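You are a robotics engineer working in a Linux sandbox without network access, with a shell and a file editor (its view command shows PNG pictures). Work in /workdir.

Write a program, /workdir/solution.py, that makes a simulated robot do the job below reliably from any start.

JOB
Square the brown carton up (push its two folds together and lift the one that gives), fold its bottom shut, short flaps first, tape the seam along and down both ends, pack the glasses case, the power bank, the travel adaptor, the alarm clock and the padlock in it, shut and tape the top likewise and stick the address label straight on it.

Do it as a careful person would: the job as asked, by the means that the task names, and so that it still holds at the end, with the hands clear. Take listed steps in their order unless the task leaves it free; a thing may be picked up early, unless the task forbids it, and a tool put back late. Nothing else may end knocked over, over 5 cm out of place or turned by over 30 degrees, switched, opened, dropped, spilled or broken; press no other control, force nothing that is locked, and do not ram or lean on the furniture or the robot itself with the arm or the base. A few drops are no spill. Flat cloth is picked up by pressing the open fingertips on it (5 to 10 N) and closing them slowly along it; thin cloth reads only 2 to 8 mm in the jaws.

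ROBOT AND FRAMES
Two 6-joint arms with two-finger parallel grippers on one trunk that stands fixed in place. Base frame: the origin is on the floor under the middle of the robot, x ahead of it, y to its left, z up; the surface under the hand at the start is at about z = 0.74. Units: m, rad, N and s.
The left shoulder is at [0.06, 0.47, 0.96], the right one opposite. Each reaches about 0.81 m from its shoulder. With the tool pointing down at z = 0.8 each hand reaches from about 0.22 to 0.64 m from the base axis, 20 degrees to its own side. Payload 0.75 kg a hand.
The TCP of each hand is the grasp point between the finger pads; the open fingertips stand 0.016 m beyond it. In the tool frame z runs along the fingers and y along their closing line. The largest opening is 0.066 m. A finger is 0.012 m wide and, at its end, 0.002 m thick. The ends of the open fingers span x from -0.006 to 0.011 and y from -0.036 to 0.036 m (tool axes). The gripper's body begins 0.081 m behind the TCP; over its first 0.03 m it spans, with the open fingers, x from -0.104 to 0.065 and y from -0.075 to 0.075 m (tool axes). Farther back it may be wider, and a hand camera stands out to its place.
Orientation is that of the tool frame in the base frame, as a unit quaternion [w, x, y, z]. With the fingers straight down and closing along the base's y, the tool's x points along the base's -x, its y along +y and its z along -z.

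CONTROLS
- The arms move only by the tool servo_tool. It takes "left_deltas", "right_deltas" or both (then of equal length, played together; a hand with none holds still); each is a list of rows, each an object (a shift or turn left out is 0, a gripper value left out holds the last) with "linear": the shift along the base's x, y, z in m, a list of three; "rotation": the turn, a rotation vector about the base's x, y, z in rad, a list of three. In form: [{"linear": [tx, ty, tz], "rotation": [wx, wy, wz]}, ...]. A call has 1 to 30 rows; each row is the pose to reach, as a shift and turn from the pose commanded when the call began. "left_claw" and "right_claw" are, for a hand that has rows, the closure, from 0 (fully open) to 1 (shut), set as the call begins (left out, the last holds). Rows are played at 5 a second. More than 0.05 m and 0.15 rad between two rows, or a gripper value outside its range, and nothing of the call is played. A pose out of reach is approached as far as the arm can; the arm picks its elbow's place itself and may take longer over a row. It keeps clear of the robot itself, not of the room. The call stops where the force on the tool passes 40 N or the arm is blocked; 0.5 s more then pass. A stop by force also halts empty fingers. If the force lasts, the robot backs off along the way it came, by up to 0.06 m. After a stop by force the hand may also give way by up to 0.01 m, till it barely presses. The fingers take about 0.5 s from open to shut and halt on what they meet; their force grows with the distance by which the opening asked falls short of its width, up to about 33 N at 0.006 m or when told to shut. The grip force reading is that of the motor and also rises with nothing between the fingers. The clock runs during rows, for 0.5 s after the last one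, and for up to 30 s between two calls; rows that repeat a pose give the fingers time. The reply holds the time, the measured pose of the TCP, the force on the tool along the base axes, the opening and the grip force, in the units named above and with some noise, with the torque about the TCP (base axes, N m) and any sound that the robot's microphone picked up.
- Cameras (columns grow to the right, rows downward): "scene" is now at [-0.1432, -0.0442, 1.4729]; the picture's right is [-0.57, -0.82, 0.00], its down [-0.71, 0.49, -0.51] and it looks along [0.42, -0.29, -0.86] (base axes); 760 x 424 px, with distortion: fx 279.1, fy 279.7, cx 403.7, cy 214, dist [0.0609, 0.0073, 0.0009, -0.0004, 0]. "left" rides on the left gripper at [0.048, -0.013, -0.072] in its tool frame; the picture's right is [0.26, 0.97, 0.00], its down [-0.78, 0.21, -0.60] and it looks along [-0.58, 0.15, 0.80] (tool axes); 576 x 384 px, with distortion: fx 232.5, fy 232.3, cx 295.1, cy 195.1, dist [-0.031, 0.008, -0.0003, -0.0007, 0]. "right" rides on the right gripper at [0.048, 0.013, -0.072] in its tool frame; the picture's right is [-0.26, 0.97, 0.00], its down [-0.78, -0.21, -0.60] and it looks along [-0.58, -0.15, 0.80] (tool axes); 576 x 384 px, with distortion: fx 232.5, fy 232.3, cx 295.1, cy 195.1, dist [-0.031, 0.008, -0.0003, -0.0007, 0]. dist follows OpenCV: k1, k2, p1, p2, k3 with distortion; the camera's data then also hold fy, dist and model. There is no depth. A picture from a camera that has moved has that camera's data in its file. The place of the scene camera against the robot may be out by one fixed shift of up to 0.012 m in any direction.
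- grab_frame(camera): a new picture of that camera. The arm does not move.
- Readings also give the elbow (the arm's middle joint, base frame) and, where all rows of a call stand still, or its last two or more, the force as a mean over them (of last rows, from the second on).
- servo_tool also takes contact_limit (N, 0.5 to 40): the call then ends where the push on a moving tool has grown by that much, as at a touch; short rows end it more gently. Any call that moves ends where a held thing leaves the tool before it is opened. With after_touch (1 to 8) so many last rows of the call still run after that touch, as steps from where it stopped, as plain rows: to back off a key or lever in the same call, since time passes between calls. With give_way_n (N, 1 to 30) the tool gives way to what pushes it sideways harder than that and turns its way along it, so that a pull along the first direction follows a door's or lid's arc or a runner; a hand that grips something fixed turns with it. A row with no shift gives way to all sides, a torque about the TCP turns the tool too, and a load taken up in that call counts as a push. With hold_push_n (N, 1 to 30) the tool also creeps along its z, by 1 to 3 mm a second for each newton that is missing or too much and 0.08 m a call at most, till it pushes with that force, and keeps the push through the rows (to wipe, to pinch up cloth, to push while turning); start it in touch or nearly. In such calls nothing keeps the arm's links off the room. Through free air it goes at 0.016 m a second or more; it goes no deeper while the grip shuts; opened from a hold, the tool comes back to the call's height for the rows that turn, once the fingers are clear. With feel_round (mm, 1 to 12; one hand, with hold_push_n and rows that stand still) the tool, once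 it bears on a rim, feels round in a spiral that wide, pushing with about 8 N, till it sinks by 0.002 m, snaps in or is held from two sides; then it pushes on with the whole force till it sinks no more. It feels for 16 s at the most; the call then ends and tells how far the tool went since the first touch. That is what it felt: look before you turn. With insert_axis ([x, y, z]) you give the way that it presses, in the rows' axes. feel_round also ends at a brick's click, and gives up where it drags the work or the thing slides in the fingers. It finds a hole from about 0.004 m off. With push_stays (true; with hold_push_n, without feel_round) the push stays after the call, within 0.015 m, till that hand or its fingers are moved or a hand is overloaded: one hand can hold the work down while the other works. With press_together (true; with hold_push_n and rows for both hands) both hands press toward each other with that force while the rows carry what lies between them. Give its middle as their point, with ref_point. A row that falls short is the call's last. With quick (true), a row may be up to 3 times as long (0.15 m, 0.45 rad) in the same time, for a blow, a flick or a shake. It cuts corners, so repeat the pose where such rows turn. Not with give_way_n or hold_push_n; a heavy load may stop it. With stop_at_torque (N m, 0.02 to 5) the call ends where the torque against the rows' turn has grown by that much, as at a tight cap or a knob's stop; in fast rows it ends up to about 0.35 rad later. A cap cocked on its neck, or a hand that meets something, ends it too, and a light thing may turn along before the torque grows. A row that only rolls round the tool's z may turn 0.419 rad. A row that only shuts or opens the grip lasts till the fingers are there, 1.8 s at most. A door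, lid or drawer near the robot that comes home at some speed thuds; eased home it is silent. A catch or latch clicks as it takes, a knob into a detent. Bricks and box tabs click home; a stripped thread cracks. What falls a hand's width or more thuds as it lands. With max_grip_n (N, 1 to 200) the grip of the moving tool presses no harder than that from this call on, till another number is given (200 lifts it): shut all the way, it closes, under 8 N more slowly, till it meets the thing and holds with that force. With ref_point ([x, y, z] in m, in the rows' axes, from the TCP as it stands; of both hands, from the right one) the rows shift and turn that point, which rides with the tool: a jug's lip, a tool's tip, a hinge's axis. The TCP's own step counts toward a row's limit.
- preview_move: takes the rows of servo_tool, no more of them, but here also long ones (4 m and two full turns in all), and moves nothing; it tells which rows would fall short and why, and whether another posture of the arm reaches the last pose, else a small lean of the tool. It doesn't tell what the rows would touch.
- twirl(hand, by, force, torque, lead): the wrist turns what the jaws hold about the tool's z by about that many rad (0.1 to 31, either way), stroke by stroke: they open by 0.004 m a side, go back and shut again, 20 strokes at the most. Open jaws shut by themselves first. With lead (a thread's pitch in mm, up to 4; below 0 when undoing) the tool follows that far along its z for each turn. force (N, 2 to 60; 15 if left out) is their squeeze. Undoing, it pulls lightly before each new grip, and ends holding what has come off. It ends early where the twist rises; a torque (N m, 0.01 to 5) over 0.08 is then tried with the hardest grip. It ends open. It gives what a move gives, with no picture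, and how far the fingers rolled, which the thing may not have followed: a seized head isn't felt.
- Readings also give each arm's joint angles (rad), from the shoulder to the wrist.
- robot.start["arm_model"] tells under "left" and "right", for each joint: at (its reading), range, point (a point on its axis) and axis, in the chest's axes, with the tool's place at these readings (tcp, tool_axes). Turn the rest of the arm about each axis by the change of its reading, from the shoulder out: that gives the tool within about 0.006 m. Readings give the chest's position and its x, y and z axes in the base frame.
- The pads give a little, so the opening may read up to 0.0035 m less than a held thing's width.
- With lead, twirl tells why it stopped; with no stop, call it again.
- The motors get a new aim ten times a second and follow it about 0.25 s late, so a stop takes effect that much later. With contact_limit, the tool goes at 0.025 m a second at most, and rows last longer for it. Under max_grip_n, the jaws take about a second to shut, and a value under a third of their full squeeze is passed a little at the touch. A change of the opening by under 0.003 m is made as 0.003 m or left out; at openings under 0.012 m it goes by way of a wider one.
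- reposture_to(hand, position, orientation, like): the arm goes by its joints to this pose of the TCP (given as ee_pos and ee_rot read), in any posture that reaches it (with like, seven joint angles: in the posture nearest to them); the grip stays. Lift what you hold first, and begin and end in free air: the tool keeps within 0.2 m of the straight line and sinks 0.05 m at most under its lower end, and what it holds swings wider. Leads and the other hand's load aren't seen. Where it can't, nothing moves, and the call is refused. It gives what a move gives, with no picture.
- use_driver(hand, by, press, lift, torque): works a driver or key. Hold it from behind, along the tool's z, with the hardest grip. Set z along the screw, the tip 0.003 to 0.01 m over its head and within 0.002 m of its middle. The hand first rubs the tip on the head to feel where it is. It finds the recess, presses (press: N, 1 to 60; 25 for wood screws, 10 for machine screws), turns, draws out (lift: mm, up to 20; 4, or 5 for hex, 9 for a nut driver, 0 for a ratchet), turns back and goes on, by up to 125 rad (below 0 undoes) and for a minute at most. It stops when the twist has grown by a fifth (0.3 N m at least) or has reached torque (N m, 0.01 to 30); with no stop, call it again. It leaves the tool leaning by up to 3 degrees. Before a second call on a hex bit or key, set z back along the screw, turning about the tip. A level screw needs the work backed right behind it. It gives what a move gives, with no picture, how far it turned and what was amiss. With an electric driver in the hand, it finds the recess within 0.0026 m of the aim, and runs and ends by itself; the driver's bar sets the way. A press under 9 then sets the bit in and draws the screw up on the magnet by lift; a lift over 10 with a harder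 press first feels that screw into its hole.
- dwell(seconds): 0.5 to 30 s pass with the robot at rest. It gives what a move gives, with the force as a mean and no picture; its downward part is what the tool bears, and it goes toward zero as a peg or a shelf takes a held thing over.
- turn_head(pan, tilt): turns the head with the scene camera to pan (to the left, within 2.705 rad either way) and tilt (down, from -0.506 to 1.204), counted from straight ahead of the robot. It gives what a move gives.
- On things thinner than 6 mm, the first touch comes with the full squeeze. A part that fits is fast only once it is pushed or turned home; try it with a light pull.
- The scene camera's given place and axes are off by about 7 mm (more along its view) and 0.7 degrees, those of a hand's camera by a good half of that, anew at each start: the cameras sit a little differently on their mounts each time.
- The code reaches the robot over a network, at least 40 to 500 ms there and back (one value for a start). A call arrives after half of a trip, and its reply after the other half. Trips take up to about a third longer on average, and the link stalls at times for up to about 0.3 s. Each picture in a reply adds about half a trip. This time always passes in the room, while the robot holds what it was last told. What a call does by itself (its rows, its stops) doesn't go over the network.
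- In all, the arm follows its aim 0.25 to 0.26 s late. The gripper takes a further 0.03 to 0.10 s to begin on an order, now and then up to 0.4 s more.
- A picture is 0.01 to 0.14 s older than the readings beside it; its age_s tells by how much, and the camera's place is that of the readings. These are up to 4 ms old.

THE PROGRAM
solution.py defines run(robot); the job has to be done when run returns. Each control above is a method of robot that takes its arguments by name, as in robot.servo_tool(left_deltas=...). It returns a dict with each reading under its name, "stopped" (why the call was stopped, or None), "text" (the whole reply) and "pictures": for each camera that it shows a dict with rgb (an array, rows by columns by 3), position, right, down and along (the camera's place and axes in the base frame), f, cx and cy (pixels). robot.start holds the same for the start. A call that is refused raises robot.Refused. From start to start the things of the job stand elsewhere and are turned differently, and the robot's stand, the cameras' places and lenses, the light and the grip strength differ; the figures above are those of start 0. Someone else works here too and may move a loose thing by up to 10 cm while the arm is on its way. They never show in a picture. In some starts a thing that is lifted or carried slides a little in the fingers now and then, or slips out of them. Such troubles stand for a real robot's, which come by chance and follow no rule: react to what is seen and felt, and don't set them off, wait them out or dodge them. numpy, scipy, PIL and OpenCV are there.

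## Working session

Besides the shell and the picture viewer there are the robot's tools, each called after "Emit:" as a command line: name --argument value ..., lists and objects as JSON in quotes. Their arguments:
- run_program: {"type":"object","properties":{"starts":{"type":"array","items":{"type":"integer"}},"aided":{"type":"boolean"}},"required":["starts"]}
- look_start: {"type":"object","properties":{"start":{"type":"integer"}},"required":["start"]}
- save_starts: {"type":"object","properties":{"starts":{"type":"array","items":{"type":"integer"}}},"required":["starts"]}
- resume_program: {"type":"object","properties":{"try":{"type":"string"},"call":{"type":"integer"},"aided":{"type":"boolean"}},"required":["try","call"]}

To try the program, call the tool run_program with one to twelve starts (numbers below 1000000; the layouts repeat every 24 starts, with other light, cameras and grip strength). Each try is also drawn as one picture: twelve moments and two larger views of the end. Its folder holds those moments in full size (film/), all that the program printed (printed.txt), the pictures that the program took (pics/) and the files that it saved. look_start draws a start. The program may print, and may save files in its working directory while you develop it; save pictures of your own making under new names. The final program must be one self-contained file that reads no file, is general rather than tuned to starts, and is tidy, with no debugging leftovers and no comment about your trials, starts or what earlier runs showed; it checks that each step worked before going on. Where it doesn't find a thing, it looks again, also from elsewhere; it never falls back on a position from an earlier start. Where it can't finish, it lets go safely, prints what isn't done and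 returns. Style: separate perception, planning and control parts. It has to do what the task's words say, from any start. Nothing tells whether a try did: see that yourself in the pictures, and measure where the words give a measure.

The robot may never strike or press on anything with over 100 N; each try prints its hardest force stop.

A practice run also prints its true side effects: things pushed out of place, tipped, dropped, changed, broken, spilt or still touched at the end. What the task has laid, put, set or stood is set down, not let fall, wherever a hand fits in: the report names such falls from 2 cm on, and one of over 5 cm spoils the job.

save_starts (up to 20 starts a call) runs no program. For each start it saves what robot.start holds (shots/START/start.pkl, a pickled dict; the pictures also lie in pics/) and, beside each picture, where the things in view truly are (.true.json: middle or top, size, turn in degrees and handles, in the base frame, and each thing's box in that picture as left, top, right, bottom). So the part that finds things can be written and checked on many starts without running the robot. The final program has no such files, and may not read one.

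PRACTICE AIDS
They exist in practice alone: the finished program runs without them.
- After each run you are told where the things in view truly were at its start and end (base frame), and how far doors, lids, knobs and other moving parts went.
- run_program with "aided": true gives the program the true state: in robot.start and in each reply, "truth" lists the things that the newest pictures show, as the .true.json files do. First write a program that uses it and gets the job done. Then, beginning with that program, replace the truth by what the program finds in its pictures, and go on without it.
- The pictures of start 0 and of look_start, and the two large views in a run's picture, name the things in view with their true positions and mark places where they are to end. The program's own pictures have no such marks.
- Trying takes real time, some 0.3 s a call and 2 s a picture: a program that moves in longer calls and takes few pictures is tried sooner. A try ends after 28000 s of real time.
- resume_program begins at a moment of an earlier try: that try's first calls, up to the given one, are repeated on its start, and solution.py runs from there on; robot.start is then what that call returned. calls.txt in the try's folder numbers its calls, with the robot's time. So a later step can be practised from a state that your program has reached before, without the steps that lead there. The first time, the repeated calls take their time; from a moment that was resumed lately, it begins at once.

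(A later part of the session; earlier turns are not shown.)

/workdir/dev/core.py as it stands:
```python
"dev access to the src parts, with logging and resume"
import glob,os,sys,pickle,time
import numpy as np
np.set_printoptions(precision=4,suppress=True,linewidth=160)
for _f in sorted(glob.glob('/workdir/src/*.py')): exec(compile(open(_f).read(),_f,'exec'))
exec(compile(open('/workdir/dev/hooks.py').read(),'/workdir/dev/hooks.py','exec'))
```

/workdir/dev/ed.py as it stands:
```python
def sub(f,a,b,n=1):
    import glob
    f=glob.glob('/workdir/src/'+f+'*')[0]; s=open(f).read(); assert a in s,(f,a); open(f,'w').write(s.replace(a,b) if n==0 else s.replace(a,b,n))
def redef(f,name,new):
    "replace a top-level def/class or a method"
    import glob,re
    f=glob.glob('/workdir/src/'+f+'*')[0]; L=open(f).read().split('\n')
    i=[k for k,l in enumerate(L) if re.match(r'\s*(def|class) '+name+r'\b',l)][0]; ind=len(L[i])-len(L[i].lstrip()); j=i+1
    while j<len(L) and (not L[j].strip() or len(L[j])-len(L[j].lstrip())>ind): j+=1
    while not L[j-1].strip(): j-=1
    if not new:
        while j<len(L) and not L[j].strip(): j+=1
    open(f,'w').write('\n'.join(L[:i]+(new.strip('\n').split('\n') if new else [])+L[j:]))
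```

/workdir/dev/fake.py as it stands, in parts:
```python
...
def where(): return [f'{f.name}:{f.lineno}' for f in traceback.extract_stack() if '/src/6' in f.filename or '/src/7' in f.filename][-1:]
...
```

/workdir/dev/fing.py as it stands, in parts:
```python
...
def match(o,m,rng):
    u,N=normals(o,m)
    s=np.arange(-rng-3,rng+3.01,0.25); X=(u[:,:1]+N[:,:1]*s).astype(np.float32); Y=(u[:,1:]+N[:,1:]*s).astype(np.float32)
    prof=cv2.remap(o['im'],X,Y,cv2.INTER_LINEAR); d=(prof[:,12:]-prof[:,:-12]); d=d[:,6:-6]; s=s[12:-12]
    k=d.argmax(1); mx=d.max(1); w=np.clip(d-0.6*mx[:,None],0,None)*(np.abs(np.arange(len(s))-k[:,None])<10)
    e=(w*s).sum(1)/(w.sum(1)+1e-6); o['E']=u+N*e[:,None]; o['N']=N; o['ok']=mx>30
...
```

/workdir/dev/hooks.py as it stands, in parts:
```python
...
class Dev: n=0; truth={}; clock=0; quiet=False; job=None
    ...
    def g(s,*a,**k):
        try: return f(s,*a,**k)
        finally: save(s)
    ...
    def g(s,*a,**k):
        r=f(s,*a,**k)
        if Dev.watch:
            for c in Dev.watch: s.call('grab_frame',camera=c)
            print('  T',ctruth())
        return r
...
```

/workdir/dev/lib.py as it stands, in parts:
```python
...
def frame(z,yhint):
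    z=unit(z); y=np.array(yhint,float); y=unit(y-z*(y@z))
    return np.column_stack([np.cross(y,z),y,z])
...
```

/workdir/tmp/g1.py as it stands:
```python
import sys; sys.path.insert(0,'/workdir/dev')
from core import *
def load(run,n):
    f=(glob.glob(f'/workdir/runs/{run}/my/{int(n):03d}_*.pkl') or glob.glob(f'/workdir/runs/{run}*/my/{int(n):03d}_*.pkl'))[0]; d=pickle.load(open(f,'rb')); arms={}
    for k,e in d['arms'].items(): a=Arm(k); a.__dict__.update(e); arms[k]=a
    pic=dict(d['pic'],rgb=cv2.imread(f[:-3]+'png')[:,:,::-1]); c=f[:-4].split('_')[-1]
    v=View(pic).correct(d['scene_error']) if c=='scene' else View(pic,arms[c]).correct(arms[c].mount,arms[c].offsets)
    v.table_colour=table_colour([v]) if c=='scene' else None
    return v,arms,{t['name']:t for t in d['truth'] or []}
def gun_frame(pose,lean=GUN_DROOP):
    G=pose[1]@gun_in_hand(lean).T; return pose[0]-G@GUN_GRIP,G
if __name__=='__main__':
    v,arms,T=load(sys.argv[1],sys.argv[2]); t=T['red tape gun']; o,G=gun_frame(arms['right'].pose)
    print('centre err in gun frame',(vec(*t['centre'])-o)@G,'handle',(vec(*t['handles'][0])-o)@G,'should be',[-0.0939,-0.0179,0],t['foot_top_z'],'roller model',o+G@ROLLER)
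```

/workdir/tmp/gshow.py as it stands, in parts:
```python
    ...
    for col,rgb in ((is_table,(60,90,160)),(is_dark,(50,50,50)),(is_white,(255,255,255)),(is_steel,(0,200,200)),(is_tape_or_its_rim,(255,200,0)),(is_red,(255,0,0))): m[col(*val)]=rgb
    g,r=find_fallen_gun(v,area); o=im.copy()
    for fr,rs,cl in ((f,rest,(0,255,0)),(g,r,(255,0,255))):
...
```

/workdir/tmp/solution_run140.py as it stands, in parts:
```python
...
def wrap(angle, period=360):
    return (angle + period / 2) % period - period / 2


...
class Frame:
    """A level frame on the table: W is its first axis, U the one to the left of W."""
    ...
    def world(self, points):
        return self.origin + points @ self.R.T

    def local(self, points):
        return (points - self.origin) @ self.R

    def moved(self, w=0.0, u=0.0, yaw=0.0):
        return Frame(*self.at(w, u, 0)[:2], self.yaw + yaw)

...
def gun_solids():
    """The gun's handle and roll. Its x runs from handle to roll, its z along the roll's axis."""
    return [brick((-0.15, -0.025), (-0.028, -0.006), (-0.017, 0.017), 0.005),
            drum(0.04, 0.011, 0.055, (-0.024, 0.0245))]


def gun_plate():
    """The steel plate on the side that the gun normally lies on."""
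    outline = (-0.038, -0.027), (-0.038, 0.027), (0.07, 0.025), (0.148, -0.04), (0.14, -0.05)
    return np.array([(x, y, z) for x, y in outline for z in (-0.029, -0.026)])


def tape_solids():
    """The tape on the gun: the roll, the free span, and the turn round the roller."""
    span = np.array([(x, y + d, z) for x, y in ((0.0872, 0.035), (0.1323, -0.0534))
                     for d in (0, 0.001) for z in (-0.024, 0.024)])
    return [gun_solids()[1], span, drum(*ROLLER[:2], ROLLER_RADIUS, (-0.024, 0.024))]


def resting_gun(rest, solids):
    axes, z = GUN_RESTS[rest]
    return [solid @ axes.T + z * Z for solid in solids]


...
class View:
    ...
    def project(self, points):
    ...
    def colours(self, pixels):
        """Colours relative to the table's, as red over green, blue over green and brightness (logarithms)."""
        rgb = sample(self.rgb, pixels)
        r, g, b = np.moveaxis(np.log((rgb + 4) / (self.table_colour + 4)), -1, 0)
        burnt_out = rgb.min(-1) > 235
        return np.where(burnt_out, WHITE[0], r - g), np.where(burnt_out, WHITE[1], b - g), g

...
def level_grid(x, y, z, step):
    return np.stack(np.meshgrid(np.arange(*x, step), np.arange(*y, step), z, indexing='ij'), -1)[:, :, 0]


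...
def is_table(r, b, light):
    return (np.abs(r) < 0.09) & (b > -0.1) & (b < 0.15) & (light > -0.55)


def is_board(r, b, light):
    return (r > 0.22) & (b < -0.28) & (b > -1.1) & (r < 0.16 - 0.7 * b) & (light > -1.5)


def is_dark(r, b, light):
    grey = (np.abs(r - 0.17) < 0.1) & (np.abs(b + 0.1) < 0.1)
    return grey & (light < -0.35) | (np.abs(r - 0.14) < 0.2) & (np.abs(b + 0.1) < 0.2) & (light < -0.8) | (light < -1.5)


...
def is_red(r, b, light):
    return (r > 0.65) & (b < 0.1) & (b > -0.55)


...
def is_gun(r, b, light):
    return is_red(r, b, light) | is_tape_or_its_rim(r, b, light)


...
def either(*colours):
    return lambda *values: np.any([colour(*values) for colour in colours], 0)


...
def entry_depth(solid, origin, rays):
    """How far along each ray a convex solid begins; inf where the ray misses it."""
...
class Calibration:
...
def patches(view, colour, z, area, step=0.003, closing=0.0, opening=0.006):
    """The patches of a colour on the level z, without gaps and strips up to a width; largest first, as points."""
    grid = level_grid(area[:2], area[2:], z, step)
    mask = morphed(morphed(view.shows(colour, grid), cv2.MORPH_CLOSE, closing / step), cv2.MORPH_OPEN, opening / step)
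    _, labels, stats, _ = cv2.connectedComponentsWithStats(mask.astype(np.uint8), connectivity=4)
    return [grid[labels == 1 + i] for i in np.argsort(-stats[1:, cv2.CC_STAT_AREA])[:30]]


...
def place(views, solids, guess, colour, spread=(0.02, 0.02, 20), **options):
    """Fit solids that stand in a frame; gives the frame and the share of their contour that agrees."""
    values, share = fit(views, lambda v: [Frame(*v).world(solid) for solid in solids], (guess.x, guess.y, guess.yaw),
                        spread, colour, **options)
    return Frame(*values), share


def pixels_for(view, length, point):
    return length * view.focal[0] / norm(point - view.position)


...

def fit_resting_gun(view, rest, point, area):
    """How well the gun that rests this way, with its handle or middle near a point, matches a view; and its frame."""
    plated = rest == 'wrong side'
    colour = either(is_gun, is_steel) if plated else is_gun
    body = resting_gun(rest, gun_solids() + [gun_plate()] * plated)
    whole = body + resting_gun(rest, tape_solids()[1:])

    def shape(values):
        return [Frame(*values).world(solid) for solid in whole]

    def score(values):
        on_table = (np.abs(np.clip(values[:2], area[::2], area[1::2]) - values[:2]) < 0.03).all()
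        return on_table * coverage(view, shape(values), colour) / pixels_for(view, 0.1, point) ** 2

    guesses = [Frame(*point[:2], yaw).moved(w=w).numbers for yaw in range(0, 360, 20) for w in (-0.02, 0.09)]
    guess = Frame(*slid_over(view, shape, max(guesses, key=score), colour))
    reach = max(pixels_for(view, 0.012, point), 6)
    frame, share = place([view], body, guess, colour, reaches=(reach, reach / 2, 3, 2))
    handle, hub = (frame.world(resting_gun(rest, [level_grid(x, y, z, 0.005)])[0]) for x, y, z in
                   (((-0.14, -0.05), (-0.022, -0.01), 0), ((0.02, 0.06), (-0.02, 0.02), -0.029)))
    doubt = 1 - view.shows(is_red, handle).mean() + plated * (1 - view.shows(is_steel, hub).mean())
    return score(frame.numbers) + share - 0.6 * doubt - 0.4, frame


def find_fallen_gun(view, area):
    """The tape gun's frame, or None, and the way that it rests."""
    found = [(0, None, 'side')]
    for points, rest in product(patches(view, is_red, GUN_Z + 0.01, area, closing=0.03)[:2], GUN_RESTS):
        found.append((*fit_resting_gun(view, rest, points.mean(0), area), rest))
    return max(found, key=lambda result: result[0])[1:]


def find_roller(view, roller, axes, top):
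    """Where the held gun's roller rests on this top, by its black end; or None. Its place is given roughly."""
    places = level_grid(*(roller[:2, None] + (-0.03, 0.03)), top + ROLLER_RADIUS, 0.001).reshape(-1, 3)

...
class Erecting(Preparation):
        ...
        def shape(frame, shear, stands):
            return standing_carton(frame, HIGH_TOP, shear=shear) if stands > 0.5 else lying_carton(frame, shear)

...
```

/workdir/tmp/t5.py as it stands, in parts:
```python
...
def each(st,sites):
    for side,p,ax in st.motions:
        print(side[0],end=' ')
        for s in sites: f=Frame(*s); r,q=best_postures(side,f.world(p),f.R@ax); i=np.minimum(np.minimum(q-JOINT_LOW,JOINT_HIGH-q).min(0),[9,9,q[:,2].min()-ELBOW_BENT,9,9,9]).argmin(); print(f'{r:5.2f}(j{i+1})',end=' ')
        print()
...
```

View /workdir/tmp/v.png

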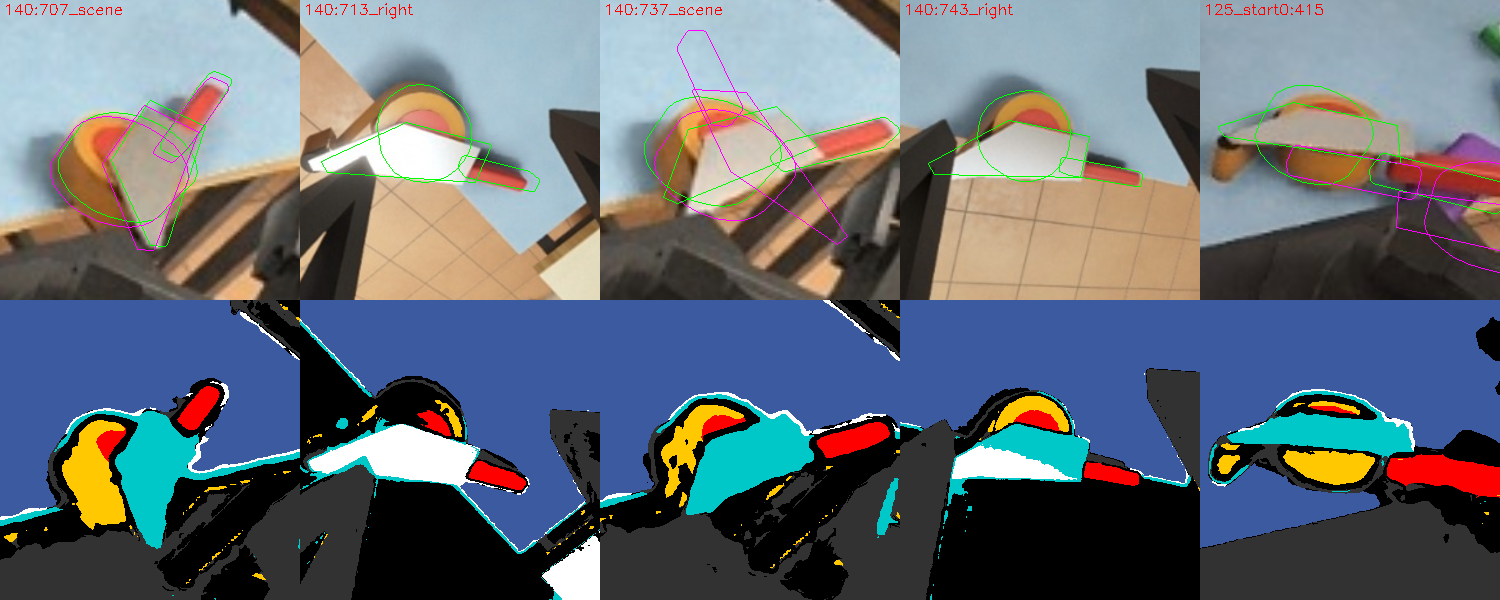

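```bash
cd /workdir; python3 - <<'P'
import sys; sys.path.insert(0,'dev')
from ed import *
redef('34','fit_resting_gun','''
def gun_pattern(rest, eye):
    """The points of the gun that rests this way which are seen from an eye in its frame, and the part of each."""
    solids = resting_gun(rest, [*gun_solids(), gun_plate(), *tape_solids()[1:]])
    rays = level_grid((-0.2, 0.2), (-0.13, 0.13), GUN_Z, 0.007).reshape(-1, 3) - eye
    depths = np.array([entry_depth(solid, eye, rays) for solid in solids])
    hit = np.isfinite(depths.min(0))
    return eye + rays[hit] * depths.min(0)[hit, None], np.array([0, 1, 2, 1, 1])[depths.argmin(0)[hit]]


def gun_evidence(view):
    """For the gun's handle, its tape and its plate, how well each pixel of a view agrees with it."""
    values = view.colours(np.moveaxis(np.mgrid[:view.rgb.shape[0], :view.rgb.shape[1]], 0, -1)[..., ::-1])
    unlike = np.where(is_table(*values), -1.0, np.where(is_dark(*values), 0, -0.5))
    evidence = (np.where(is_red(*values), 2, 2 * unlike),
                np.where(is_gun(*values), 1, np.where(is_board(*values), 0, unlike)),
                np.where(either(is_steel, is_white)(*values), 1, unlike))
    return np.pad(evidence, ((0, 0), (1, 1), (1, 1)))


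def match_gun(view, evidence, rest, guess, reach, step):
    """How well the gun that rests this way matches a view, at best, when it is shifted from a guess; and its frame."""
    points, parts = gun_pattern(rest, guess.local(view.position))
    shifts = level_grid((-reach, reach + 1e-6), (-reach, reach + 1e-6), 0, step).reshape(-1, 3)
    pixels = np.rint(view.project(guess.world(points + shifts[:, None]))).astype(int) + 1
    columns, rows = np.moveaxis(np.clip(pixels, 0, np.subtract(evidence.shape[:0:-1], 1)), -1, 0)
    scores = evidence[parts, rows, columns].sum(1)
    return scores.max(), guess.moved(*shifts[scores.argmax(), :2]), rest
''')
redef('34','find_fallen_gun','''
def find_fallen_gun(view, area):
    """The tape gun's frame, or None, and the way that it rests. What is red on it is its handle or its roll's hub."""
    evidence, found = gun_evidence(view), [(100, None, 'side')]
    reds = [points.mean(0) for points in patches(view, is_red, GUN_Z + 0.01, area + (-0.03, 0, -0.03, 0))[:3]]
    for rest in GUN_RESTS if reds else ():
        best = max((match_gun(view, evidence, rest, Frame(*red[:2], yaw).moved(w=w), 0.036, 0.012)
                    for red, yaw, w in product(reds, range(0, 360, 15), (-0.04, 0.1))), key=lambda match: match[0])
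        found += [match_gun(view, evidence, rest, best[1].moved(yaw=yaw), 0.012, 0.003) for yaw in range(-10, 11, 2)]
    return max(found, key=lambda match: match[0])[1:]
''')
P
cat > tmp/gtest.py <<'P'
import sys; sys.path.insert(0,'/workdir/tmp')
from g1 import *
import core
from multiprocessing import Pool
S=pickle.load(open('/workdir/tmp/gset.pk','rb'))
mg=core.match_gun; log=[]
def m2(*a): r=mg(*a); log.append(r); return r
core.match_gun=m2
def one(e):
    name,v,area,f,rest,tilt=e; log.clear(); t=time.process_time(); g,r=find_fallen_gun(v,area)
    sc={k:int(max([x[0] for x in log if x[2]==k],default=0)) for k in GUN_RESTS}
    if not g: return name,v.side,rest,'none',list(sc.values()),False
    h=lambda fr,rs: fr.world(GUN_RESTS[rs][0]@vec(-0.11,-0.017,0))[:2]
    d,a=norm(h(g,r)-h(f,rest)),g.gap(f)[1]; ok=r==rest and d<0.012 and a<8
    return name,v.side,f'{rest} {tilt} -> {r} d={d*1000:.0f} a={a:.0f} t={time.process_time()-t:.1f}',list(sc.values()),ok
with Pool(2) as p: R=p.map(one,S)
for r in R:
    if not r[-1] or r[0].startswith('140') or len(sys.argv)>1: print(*r)
print(sum(r[-1] for r in R),len(R))
P
time OMP_NUM_THREADS=1 python3 tmp/gtest.py all
```

```text
124_start0:415 None back 90 -> back d=20 a=3 t=3.6 [159, 40, 115, 315] False
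124_start0:418 right back 90 -> back d=17 a=1 t=3.5 [204, 6, 197, 313] False
124_start0:433 None back 90 -> back d=19 a=3 t=3.9 [157, 36, 115, 307] False
124_start0:436 right back 90 -> back d=16 a=1 t=3.8 [213, 1, 183, 313] False
124_start0:451 None back 90 -> back d=19 a=3 t=5.5 [157, 46, 115, 306] False
124_start0:454 right back 90 -> back d=19 a=1 t=3.7 [212, 3, 191, 320] False
124_start0:469 None back 90 -> back d=13 a=1 t=4.0 [155, 42, 112, 309] False
124_start0:472 right back 90 -> back d=16 a=1 t=3.7 [212, 0, 189, 314] False
124_start0:487 None back 90 -> back d=19 a=3 t=3.8 [159, 37, 114, 314] False
124_start0:490 right back 90 -> back d=19 a=3 t=3.7 [220, 7, 191, 319] False
125_start0:415 None wrong side 169 -> wrong side d=25 a=6 t=3.9 [205, 431, 191, 214] False
125_start0:418 right wrong side 169 -> wrong side d=19 a=0 t=3.7 [127, 378, 131, 130] False
125_start0:433 None wrong side 169 -> wrong side d=27 a=6 t=3.9 [200, 442, 200, 226] False
125_start0:436 right wrong side 169 -> wrong side d=15 a=2 t=3.7 [108, 364, 141, 124] False
125_start0:451 None wrong side 169 -> wrong side d=24 a=4 t=3.7 [174, 434, 178, 227] False
125_start0:454 right wrong side 169 -> wrong side d=19 a=1 t=3.5 [60, 367, 132, 115] False
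125_start0:469 None wrong side 169 -> wrong side d=24 a=4 t=3.6 [149, 424, 133, 193] False
125_start0:472 right wrong side 169 -> wrong side d=16 a=0 t=3.6 [13, 385, 74, 58] False
125_start0:487 None wrong side 169 -> wrong side d=21 a=3 t=3.6 [90, 413, 67, 165] False
125_start0:490 right wrong side 169 -> wrong side d=13 a=1 t=3.7 [16, 382, 87, 50] False
126_start15:362 None side 0 -> side d=9 a=0 t=3.7 [445, 129, 80, 368] True
126_start15:775 None side 0 -> side d=10 a=1 t=3.6 [458, 156, 89, 383] True
127_start19:364 None side 0 -> side d=9 a=0 t=3.6 [452, 150, 113, 376] True
127_start19:851 None side 0 -> side d=6 a=0 t=3.6 [442, 130, 108, 375] True
134_start9:762 None wrong side 176 -> wrong side d=11 a=2 t=5.4 [110, 454, 169, 123] True
134_start9:765 right wrong side 176 -> wrong side d=6 a=0 t=3.5 [83, 337, 124, 68] True
135_start2007:361 None side 0 -> side d=6 a=0 t=3.7 [463, 138, 76, 393] True
135_start2007:704 None side 0 -> side d=7 a=1 t=5.2 [464, 143, 76, 392] True
135_start2007:777 None side 0 -> side d=6 a=0 t=5.2 [475, 132, 78, 389] True
135_start2013:877 right side 0 -> side d=4 a=0 t=3.4 [374, -30, 182, 183] True
135_start2020:303 right side 0 -> side d=8 a=0 t=3.5 [330, 38, 192, 217] True
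139_start3015:344 None side 0 -> side d=10 a=0 t=3.7 [462, 143, 90, 387] True
141_start4027:339 None side 0 -> side d=10 a=1 t=3.7 [425, 149, 91, 357] True
141_start4027:812 None side 0 -> side d=9 a=1 t=3.8 [426, 125, 88, 365] True
140:707_scene None wrong side 175 -> wrong side d=14 a=0 t=5.3 [38, 332, 70, 64] False
140:713_right right wrong side 175 -> wrong side d=18 a=2 t=3.5 [44, 309, 3, 116] False
140:717_right right wrong side 175 -> wrong side d=11 a=2 t=3.6 [49, 147, 62, 108] True
140:737_scene None wrong side 170 -> wrong side d=12 a=3 t=5.2 [28, 293, 59, 167] True
140:743_right right wrong side 170 -> wrong side d=3 a=1 t=3.5 [29, 361, 62, 51] True
140:747_right right wrong side none [29, 91, 48, 46] False
140:755_right right wrong side none [0, 0, 0, 0] False
140:768_scene None wrong side 170 -> wrong side d=18 a=1 t=5.3 [54, 317, 69, 179] False
140:782_right right wrong side 170 -> wrong side d=8 a=3 t=3.6 [29, 248, 30, 70] True
18 43
real	1m31.223s
user	2m43.764s
sys	0m0.823s
```

```bash
cd /workdir; cat > tmp/gtest2.py <<'P'
import sys; sys.path.insert(0,'/workdir/tmp')
from g1 import *
from multiprocessing import Pool
S=pickle.load(open('/workdir/tmp/gset.pk','rb'))
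S=[e for i,e in enumerate(S) if i in (0,1,2,3,10,11,12,13,18,19,20,22,24,25,26,29,30,32) or e[0].startswith('140')]
def one(e):
    name,v,area,f,rest,tilt=e; g,r=find_fallen_gun(v,area)
    if not g: return name,'none'
    h=lambda fr: f.local(fr.world(GUN_RESTS[rest][0]@vec(-0.11,-0.017,0)))[:2]
    err=lambda g:f'{((h(g)-h(f))*1000).round().astype(int)} {wrap(g.yaw-f.yaw):.0f}'
    plated=r=='wrong side'; reach=max(pixels_for(v,0.012,g.at(0,0,GUN_Z)),4)
    g2,s2=place([v],resting_gun(r,gun_solids()+[gun_plate()]*plated),g,either(is_gun,is_steel,is_white) if plated else is_gun,(0.01,0.01,5),reaches=(reach,reach/2,2))
    g3,s3=place([v],resting_gun(r,gun_solids()),g,is_gun,(0.01,0.01,5),reaches=(reach,reach/2,2),cover=either(is_dark,is_steel,is_white))
    return name,v.side,r,err(g),'|',err(g2),round(s2,2),'|',err(g3),round(s3,2)
with Pool(2) as p:
    for r in p.map(one,S): print(*r)
P
time OMP_NUM_THREADS=1 python3 tmp/gtest2.py
```

```text
124_start0:415 None back [-10  17] -3 | [-9 13] -1 0.62 | [-9 13] -1 0.68
124_start0:418 right back [-7 15] -1 | [-6 17] -1 0.37 | [-9 18] -1 0.29
124_start0:433 None back [-9 17] -3 | [-9 14] -2 0.64 | [-9 14] -2 0.57
124_start0:436 right back [-4 15] -1 | [ 1 16] -0 0.37 | [ 1 16] -0 0.3
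125_start0:415 None wrong side [-16 -20] 6 | [-15 -21] 6 0.52 | [-18 -21] 8 0.42
125_start0:418 right wrong side [-15  11] -0 | [-14  11] -1 0.4 | [-14  11] -0 0.34
125_start0:433 None wrong side [-19 -20] 6 | [-21 -20] 8 0.47 | [-21 -20] 8 0.43
125_start0:436 right wrong side [-15   3] 2 | [-13  11] -0 0.35 | [-14  11] 0 0.31
125_start0:487 None wrong side [-20  -7] 3 | [-20 -10] 6 0.52 | [-19 -10] 6 0.32
125_start0:490 right wrong side [-8 11] 1 | [-10  14] -1 0.39 | [-12  14] 0 0.31
126_start15:362 None side [-8 -2] -0 | [-9 -4] 0 0.67 | [-9 -4] -0 0.5
127_start19:364 None side [-9 -3] -0 | [-9 -2] -0 0.63 | [-9 -4] 0 0.51
134_start9:762 None wrong side [-6 10] -2 | [-10  10] -3 0.61 | [-6 10] -4 0.48
134_start9:765 right wrong side [-5  4] 0 | [-10   5] -1 0.45 | [-10   5] -1 0.49
135_start2007:361 None side [-6 -2] 0 | [-7 -3] 0 0.68 | [-7 -3] -0 0.63
135_start2013:877 right side [ 3 -3] -0 | [ 0 -2] -0 0.61 | [ 0 -2] -0 0.52
135_start2020:303 right side [-4 -7] 0 | [-4 -5] -0 0.43 | [-4 -5] -0 0.39
141_start4027:339 None side [-9 -5] 1 | [-7 -4] 0 0.63 | [-10  -5] 0 0.57
140:707_scene None wrong side [14  0] 0 | [14  2] -2 0.33 | [15  1] -2 0.25
140:713_right right wrong side [17  7] -2 | [19  5] -0 0.21 | [20  4] -2 0.09
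140:717_right right wrong side [11  3] 2 | [11  8] 2 0.03 | [11  3] 2 0.0
140:737_scene None wrong side [-11   5] 3 | [-8  3] 2 0.48 | [-9  3] 1 0.34
140:743_right right wrong side [-2  1] 1 | [-4  0] 1 0.35 | [-5  0] 1 0.25
140:747_right none
140:755_right none
140:768_scene None wrong side [-8 16] 1 | [-4 14] 1 0.27 | [-7 14] 0 0.12
140:782_right right wrong side [4 7] 3 | [-4  8] 2 0.29 | [ 5 11] 3 0.09
real	0m52.047s
user	1m34.774s
sys	0m0.583s
```

```bash
cd /workdir && ls && ls src dev && wc -l src/*.py tmp/solution_run140.py && cat dev/build
```

```text
dev
pics
runs
shots
solution.py
src
start0
tmp
dev:
__pycache__
build
calib0.py
calib1.py
calib2.py
calib3.py
core.py
data.py
do
drops
dry
ed.py
ev
exp_flap1.py
exp_flap2.py
exp_flap3.py
exp_flap4.py
exp_sq.py
exp_stand.py
exp_stand2.py
exp_stand3.py
exp_stand4.py
fake.py
fing.py
gl
gun.py
hooks.py
lay.py
layouts.py
lib.py
log
mv.py
ov.py
pack.py
res
steps.py
sum
tsum
view.py

src:
00_head.py
10_geometry.py
20_arm.py
25_things.py
30_camera.py
32_calibration.py
34_finding.py
40_route.py
42_motions.py
44_sites.py
46_moving_items.py
50_control.py
55_bench.py
60_job.py
62_erecting.py
64_shutting.py
65_gun.py
66_taping.py
68_packing.py
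70_labelling.py
90_run.py
    29 src/00_head.py
   143 src/10_geometry.py
   142 src/20_arm.py
   117 src/25_things.py
   311 src/30_camera.py
    63 src/32_calibration.py
   228 src/34_finding.py
   113 src/40_route.py
   268 src/42_motions.py
   258 src/44_sites.py
   203 src/46_moving_items.py
   233 src/50_control.py
   124 src/55_bench.py
   272 src/60_job.py
   152 src/62_erecting.py
   145 src/64_shutting.py
    84 src/65_gun.py
    99 src/66_taping.py
    86 src/68_packing.py
    72 src/70_labelling.py
    31 src/90_run.py
  3171 tmp/solution_run140.py
  6344 total
#!/bin/bash
# dev/build : the final program ; dev/build dev : the dev script
cd /workdir
if [ "$1" = dev ]; then printf "import sys; sys.path.insert(0,'/workdir/dev')\nfrom core import *\ndef run(robot): whole(robot${2:+,$2})\n" > solution.py
else python3 - <<'P'
import glob
open('solution.py','w').write('\n\n\n'.join(open(f).read().strip('\n') for f in sorted(glob.glob('src/*.py')))+'\n')
P
fi
```

```bash
cd /workdir && dev/build && diff tmp/solution_run140.py solution.py; awk 'length>120{print FILENAME": "FNR}' solution.py; python3 -m pyflakes solution.py 2>&1 | head; cat src/34_finding.py
```

```text
931,952c931,957
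< def fit_resting_gun(view, rest, point, area):
<     """How well the gun that rests this way, with its handle or middle near a point, matches a view; and its frame."""
<     plated = rest == 'wrong side'
<     colour = either(is_gun, is_steel) if plated else is_gun
<     body = resting_gun(rest, gun_solids() + [gun_plate()] * plated)
<     whole = body + resting_gun(rest, tape_solids()[1:])
< 
<     def shape(values):
<         return [Frame(*values).world(solid) for solid in whole]
< 
<     def score(values):
<         on_table = (np.abs(np.clip(values[:2], area[::2], area[1::2]) - values[:2]) < 0.03).all()
<         return on_table * coverage(view, shape(values), colour) / pixels_for(view, 0.1, point) ** 2
< 
<     guesses = [Frame(*point[:2], yaw).moved(w=w).numbers for yaw in range(0, 360, 20) for w in (-0.02, 0.09)]
<     guess = Frame(*slid_over(view, shape, max(guesses, key=score), colour))
<     reach = max(pixels_for(view, 0.012, point), 6)
<     frame, share = place([view], body, guess, colour, reaches=(reach, reach / 2, 3, 2))
<     handle, hub = (frame.world(resting_gun(rest, [level_grid(x, y, z, 0.005)])[0]) for x, y, z in
<                    (((-0.14, -0.05), (-0.022, -0.01), 0), ((0.02, 0.06), (-0.02, 0.02), -0.029)))
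<     doubt = 1 - view.shows(is_red, handle).mean() + plated * (1 - view.shows(is_steel, hub).mean())
<     return score(frame.numbers) + share - 0.6 * doubt - 0.4, frame
---
> def gun_pattern(rest, eye):
>     """The points of the gun that rests this way which are seen from an eye in its frame, and the part of each."""
>     solids = resting_gun(rest, [*gun_solids(), gun_plate(), *tape_solids()[1:]])
>     rays = level_grid((-0.2, 0.2), (-0.13, 0.13), GUN_Z, 0.007).reshape(-1, 3) - eye
>     depths = np.array([entry_depth(solid, eye, rays) for solid in solids])
>     hit = np.isfinite(depths.min(0))
>     return eye + rays[hit] * depths.min(0)[hit, None], np.array([0, 1, 2, 1, 1])[depths.argmin(0)[hit]]
> 
> 
> def gun_evidence(view):
>     """For the gun's handle, its tape and its plate, how well each pixel of a view agrees with it."""
>     values = view.colours(np.moveaxis(np.mgrid[:view.rgb.shape[0], :view.rgb.shape[1]], 0, -1)[..., ::-1])
>     unlike = np.where(is_table(*values), -1.0, np.where(is_dark(*values), 0, -0.5))
>     evidence = (np.where(is_red(*values), 2, 2 * unlike),
>                 np.where(is_gun(*values), 1, np.where(is_board(*values), 0, unlike)),
>                 np.where(either(is_steel, is_white)(*values), 1, unlike))
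>     return np.pad(evidence, ((0, 0), (1, 1), (1, 1)))
> 
> 
> def match_gun(view, evidence, rest, guess, reach, step):
>     """How well the gun that rests this way matches a view, at best, when it is shifted from a guess; and its frame."""
>     points, parts = gun_pattern(rest, guess.local(view.position))
>     shifts = level_grid((-reach, reach + 1e-6), (-reach, reach + 1e-6), 0, step).reshape(-1, 3)
>     pixels = np.rint(view.project(guess.world(points + shifts[:, None]))).astype(int) + 1
>     columns, rows = np.moveaxis(np.clip(pixels, 0, np.subtract(evidence.shape[:0:-1], 1)), -1, 0)
>     scores = evidence[parts, rows, columns].sum(1)
>     return scores.max(), guess.moved(*shifts[scores.argmax(), :2]), rest
956,960c961,968
<     """The tape gun's frame, or None, and the way that it rests."""
<     found = [(0, None, 'side')]
<     for points, rest in product(patches(view, is_red, GUN_Z + 0.01, area, closing=0.03)[:2], GUN_RESTS):
<         found.append((*fit_resting_gun(view, rest, points.mean(0), area), rest))
<     return max(found, key=lambda result: result[0])[1:]
---
>     """The tape gun's frame, or None, and the way that it rests. What is red on it is its handle or its roll's hub."""
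>     evidence, found = gun_evidence(view), [(100, None, 'side')]
>     reds = [points.mean(0) for points in patches(view, is_red, GUN_Z + 0.01, area + (-0.03, 0, -0.03, 0))[:3]]
>     for rest in GUN_RESTS if reds else ():
>         best = max((match_gun(view, evidence, rest, Frame(*red[:2], yaw).moved(w=w), 0.036, 0.012)
>                     for red, yaw, w in product(reds, range(0, 360, 15), (-0.04, 0.1))), key=lambda match: match[0])
>         found += [match_gun(view, evidence, rest, best[1].moved(yaw=yaw), 0.012, 0.003) for yaw in range(-10, 11, 2)]
>     return max(found, key=lambda match: match[0])[1:]
python3.13: No module named pyflakes
# ======================================================================== perception: finding things

# for each item: its colour, one that it shows at least in part, and one that it never shows
ITEM_LOOKS = {'glasses case': (is_purple, is_purple, is_green), 'power bank': (is_navy_or_its_gloss, is_navy, is_green),
              'travel adaptor': (is_white_or_shaded, is_white, is_green),
              'alarm clock': (either(is_green, is_white, is_pale_green), is_green, is_purple),
              'padlock': (either(is_brass, is_board, is_glare), is_brass, is_red_or_orange)}


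def morphed(mask, kind, width):
    """A mask with its gaps closed or its strips removed, up to a width in cells."""
    disc = cv2.getStructuringElement(cv2.MORPH_ELLIPSE, (int(width) | 1,) * 2)
    return cv2.morphologyEx(mask.astype(np.uint8), kind, disc, borderType=cv2.BORDER_CONSTANT, borderValue=0) > 0


def patches(view, colour, z, area, step=0.003, closing=0.0, opening=0.006):
    """The patches of a colour on the level z, without gaps and strips up to a width; largest first, as points."""
    grid = level_grid(area[:2], area[2:], z, step)
    mask = morphed(morphed(view.shows(colour, grid), cv2.MORPH_CLOSE, closing / step), cv2.MORPH_OPEN, opening / step)
    _, labels, stats, _ = cv2.connectedComponentsWithStats(mask.astype(np.uint8), connectivity=4)
    return [grid[labels == 1 + i] for i in np.argsort(-stats[1:, cv2.CC_STAT_AREA])[:30]]


def rectangle(points):
    """The least rectangle round some points: a frame with W along its longer side, its length and its width."""
    centre, (a, b), angle = cv2.minAreaRect(points[:, :2].astype(np.float32))
    return Frame(*centre, angle + 90 * (b > a)), max(a, b), min(a, b)


def find_table(view):
    """The table's edges: least and most x, least and most y, and its turn."""
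    parts = patches(view, is_table, TABLE_Z, (0.1, 1.4, -1.4, 0.8), 0.005)
    points = np.concatenate([part for part in parts if len(part) > 0.15 * len(parts[0])])
    low, high = np.percentile(points, (0.3, 99.7), axis=0)
    return vec(low[0], high[0], low[1], high[1], 0)


def find_flat_carton(view, table, near=None):
    """The frame of the flat carton, which may hang over the table's near edge; or None."""
    area = table[0] + 0.012, 0.8, table[2] + 0.02, table[3] - 0.02
    middles = [rectangle(points)[0] for points in patches(view, is_board, TABLE_Z + 0.01, area, 0.004, 0.02, 0.16)[:2]]
    guesses = [Frame(m.x, m.y, wrap(m.yaw - 90, 180)).moved(w, INNER_W / 2) for m in middles for w in (0, -0.04)]
    fits = [place([view], lying_carton(BASE, 2), guess, is_board, (0.03, 0.03, 8), reaches=(12, 8, 4, 2))
            for guess in guesses + [near] if guess]
    frame, share = max(fits, key=lambda entry: entry[1], default=(None, 0))
    return frame if share > 0.4 else None


def place(views, solids, guess, colour, spread=(0.02, 0.02, 20), **options):
    """Fit solids that stand in a frame; gives the frame and the share of their contour that agrees."""
    values, share = fit(views, lambda v: [Frame(*v).world(solid) for solid in solids], (guess.x, guess.y, guess.yaw),
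                        spread, colour, **options)
    return Frame(*values), share


def pixels_for(view, length, point):
    return length * view.focal[0] / norm(point - view.position)


def footprints(view, colour, area, height, step):
    """A grid on the table, with 1 where a thing of this colour and height may stand, -1 where not, 0 if unseen."""
    grid = level_grid(area[:2], area[2:], TABLE_Z, step)
    pixels = view.project(grid + np.multiply.outer((0.15, 0.5, 0.85), height * Z)[:, None, None])
    values, inside = view.colours(pixels), view.inside(pixels)
    own = np.array([morphed(level, cv2.MORPH_CLOSE, 0.012 / step) for level in colour(*values) & inside])
    return grid, np.where((inside & ~own & ~is_dark(*values)).any(0), -1, own.mean(0) ** 0.5).astype(np.float32)


def find_item(view, name, area, cover=(), step=0.003):
    """The frame of an item within this area of the table, but not behind the blocks `cover`; or None."""
    item, (colour, telltale, rival) = ITEMS[name], ITEM_LOOKS[name]
    grid, own = footprints(view, colour, area, item.height, step)
    telling, rivalling = (view.shows(c, grid + 0.6 * item.height * Z).astype(np.float32) for c in (telltale, rival))
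    telling[own == 0] = 0.5
    allowed = in_sight(view.position, grid + item.height * Z, cover)
    extent = step * (int(item.length / 2 / step) + 8.5)
    window = level_grid((step / 2 - extent, extent), (step / 2 - extent, extent), 0, step)
    best = 0.35, None
    for yaw in range(0, 180 if item.length > 1.5 * item.width else 90, 10):
        beyond = (np.abs(Frame(0, 0, yaw).local(window)[..., :2]) - (item.length / 2, item.width / 2)).max(-1)
        inner, ring = (part / part.sum() for part in (beyond < 0, (beyond > 0.003) & (beyond < 0.012)))
        score = allowed * (cv2.filter2D(own, -1, inner - ring) / 2 + np.minimum(cv2.filter2D(own, -1, inner) - 0.3, 0)
                           + np.minimum(3 * cv2.filter2D(telling - 3 * rivalling, -1, inner) - 0.5, 0))
        if score.max() > best[0]:
            best = score.max(), Frame(*grid.reshape(-1, 3)[score.argmax(), :2], yaw)
    if best[1] is None:
        return None
    guess = toward_shackle(view, best[1]) if name == 'padlock' else best[1]
    reach = max(pixels_for(view, 0.015, guess.at(0, 0, TABLE_Z)), 4)
    return place([view], [item_solid(name)], guess, colour, (0.012, 0.012, 8), reaches=np.geomspace(reach, 2, 5))[0]


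def shows_inside(view, name, carton):
    """Whether a view from above shows an item's colour in the open carton."""
    floor = carton.world(level_grid((-0.09, 0.09), (-0.115, 0.115), FLOOR + 0.02, 0.003))
    colour = is_white_or_shaded if name == 'travel adaptor' else ITEM_LOOKS[name][1]
    return morphed(view.shows(colour, floor), cv2.MORPH_OPEN, 3).sum() > 30


def toward_shackle(view, body):
    """The padlock's frame, turned so that W points to the steel beside its body."""
    shackle = level_grid((0.027, 0.043), (-0.012, 0.013), TABLE_Z + 0.01, 0.003).reshape(-1, 3)
    frames = [body.moved(yaw=yaw) for yaw in range(0, 360, 5)]
    r, b, light = view.colours(view.project(np.array([frame.world(shackle) for frame in frames])))
    grey = np.where((r > 0.3) | (r < 0) | (np.abs(b + 0.1) > 0.15) | (light < -1.1), 0, r - b).mean(1)
    steel = grey + 0.3 * np.where(b < -0.35, 0, np.clip(light, -0.8, 0.3)).std(1)
    return frames[np.argmax(sum(np.roll(steel, shift) for shift in range(-2, 3)))]


def find_gun(view, area):
    """The frame of the tape gun that lies on its side, or None."""
    found = [(None, 0.33)]
    for points in patches(view, is_red_or_orange, GUN_Z + 0.01, area, closing=0.03)[:2]:
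        centre = points.mean(0)
        axis = np.linalg.svd(points - centre, full_matrices=False)[2][0]
        for way in (axis, -axis):
            guess = Frame(*centre[:2], heading(way) - 10).moved(w=-0.005)
            reach = max(pixels_for(view, 0.015, centre), 8)
            found.append(place([view], resting_gun('side', gun_solids()), guess, is_gun,
                               reaches=(reach, reach / 2, 3, 2)))
    return max(found, key=lambda result: result[1])[0]


def gun_pattern(rest, eye):
    """The points of the gun that rests this way which are seen from an eye in its frame, and the part of each."""
    solids = resting_gun(rest, [*gun_solids(), gun_plate(), *tape_solids()[1:]])
    rays = level_grid((-0.2, 0.2), (-0.13, 0.13), GUN_Z, 0.007).reshape(-1, 3) - eye
    depths = np.array([entry_depth(solid, eye, rays) for solid in solids])
    hit = np.isfinite(depths.min(0))
    return eye + rays[hit] * depths.min(0)[hit, None], np.array([0, 1, 2, 1, 1])[depths.argmin(0)[hit]]


def gun_evidence(view):
    """For the gun's handle, its tape and its plate, how well each pixel of a view agrees with it."""
    values = view.colours(np.moveaxis(np.mgrid[:view.rgb.shape[0], :view.rgb.shape[1]], 0, -1)[..., ::-1])
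    unlike = np.where(is_table(*values), -1.0, np.where(is_dark(*values), 0, -0.5))
    evidence = (np.where(is_red(*values), 2, 2 * unlike),
                np.where(is_gun(*values), 1, np.where(is_board(*values), 0, unlike)),
                np.where(either(is_steel, is_white)(*values), 1, unlike))
    return np.pad(evidence, ((0, 0), (1, 1), (1, 1)))


def match_gun(view, evidence, rest, guess, reach, step):
    """How well the gun that rests this way matches a view, at best, when it is shifted from a guess; and its frame."""
    points, parts = gun_pattern(rest, guess.local(view.position))
    shifts = level_grid((-reach, reach + 1e-6), (-reach, reach + 1e-6), 0, step).reshape(-1, 3)
    pixels = np.rint(view.project(guess.world(points + shifts[:, None]))).astype(int) + 1
    columns, rows = np.moveaxis(np.clip(pixels, 0, np.subtract(evidence.shape[:0:-1], 1)), -1, 0)
    scores = evidence[parts, rows, columns].sum(1)
    return scores.max(), guess.moved(*shifts[scores.argmax(), :2]), rest


def find_fallen_gun(view, area):
    """The tape gun's frame, or None, and the way that it rests. What is red on it is its handle or its roll's hub."""
    evidence, found = gun_evidence(view), [(100, None, 'side')]
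    reds = [points.mean(0) for points in patches(view, is_red, GUN_Z + 0.01, area + (-0.03, 0, -0.03, 0))[:3]]
    for rest in GUN_RESTS if reds else ():
        best = max((match_gun(view, evidence, rest, Frame(*red[:2], yaw).moved(w=w), 0.036, 0.012)
                    for red, yaw, w in product(reds, range(0, 360, 15), (-0.04, 0.1))), key=lambda match: match[0])
        found += [match_gun(view, evidence, rest, best[1].moved(yaw=yaw), 0.012, 0.003) for yaw in range(-10, 11, 2)]
    return max(found, key=lambda match: match[0])[1:]


def find_roller(view, roller, axes, top):
    """Where the held gun's roller rests on this top, by its black end; or None. Its place is given roughly."""
    places = level_grid(*(roller[:2, None] + (-0.03, 0.03)), top + ROLLER_RADIUS, 0.001).reshape(-1, 3)

    def light(*rings):
        points = np.array([(radius * cos(angle), radius * sin(angle), 0.0255)
                           for radius, angles in rings for angle in angles])
        return view.colours(view.project(places[:, None] + points @ axes.T))[2].mean(1)

    contrast = light((0.016, range(-150, 60, 15))) - light((0.004, range(0, 360, 90)), (0.009, range(0, 360, 30)))
    return places[contrast.argmax()] if contrast.max() > 0.4 else None


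def find_seam(view, frame, top):
    """The frame of the shut carton, set onto the dark line between its long flaps if that shows."""
    frames = [frame.moved(w, 0, yaw) for w in np.arange(-0.02, 0.02, 0.001) for yaw in np.arange(-4, 4.1, 0.4)]
    strip = level_grid((-0.006, 0.007), (-0.115, 0.04), top, 0.006)
    light = view.colours(view.project(np.array([f.world(strip) for f in frames])))[2]
    darkness = np.clip(np.minimum(light[:, 0], light[:, 2]) - light[:, 1], -0.05, 0.3).mean(1)
    return frames[darkness.argmax()] if darkness.max() > 0.04 else frame


def shows_tape(view, frame, top, number, turned=0):
    """Whether a place of the seam is yellower than the board beside it; the carton may be turned over by an angle."""
    u, depth = SEAM[number]
    w, middle = np.arange(-0.08, 0.081, 0.004), (TABLE_Z + top) / 2 * Z
    points = middle + (np.outer(w, X) + (0, u, top - depth) - middle) @ turn(Y, turned)
    r, b, light = view.colours(view.project(frame.world(points)))
    seen = either(is_board, is_tape)(r, b, light)
    strip, beside = (r - b)[seen & (np.abs(w) < 0.015)], (r - b)[seen & (np.abs(w) > 0.035)]
    return len(strip) > 1 and len(beside) > 1 and np.median(strip) - np.median(beside) > 0.22


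def find_label(view, z, area):
    """The frame of the label on the level z, with W along it and away from the robot; or None."""
    found = [(None, 0.4)]
    for points in patches(view, is_label, z, area, closing=0.012)[:4]:
        guess, length, width = rectangle(points)
        if 0.7 < length / LABEL_LENGTH < 1.3 and 0.7 < width / LABEL_WIDTH < 1.3:
            found.append(place([view], [label_solid(z)], Frame(guess.x, guess.y, wrap(guess.yaw, 180)), is_label,
                               cover=is_purple))
    return max(found, key=lambda result: result[1])[0]


def shows_label(view, frame):
    """Whether the label lies in this frame on its feeder."""
    points = frame.world(level_grid((-0.02, 0.05), (-0.035, 0.036), LABEL_Z, 0.005))
    return view.shows(is_label, points).mean() > 0.3


def find_card(view, table, label):
    """A block round the card that stands at the back of the table, or None."""
    feeder = label.world(brick((-0.08, 0.09), (-0.07, 0.07), (TABLE_Z, LABEL_Z + 0.01)))
    for points in patches(view, is_white, TABLE_Z, (0.6, 1.0, table[2] + 0.1, table[3] - 0.1), closing=0.02)[:1]:
        points = points[np.isinf(entry_depth(feeder, view.position, points - view.position))]
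        if len(points) > 1000:
            corners = points[ConvexHull(points[:, :2]).vertices]
            edges = np.roll(corners, -1, 0) - corners
            foot = np.argmax(-edges[:, 1] - np.abs(edges[:, 0]))
            frame = Frame(*corners[foot, :2], heading(edges[foot]) + 90)
            w, u, _ = frame.local(points).T
            return Block(frame, (-0.005, 0.15), (u[w < 0.04].min() - 0.01, u[w < 0.04].max() + 0.01), (0, 1.02))
    return None
```

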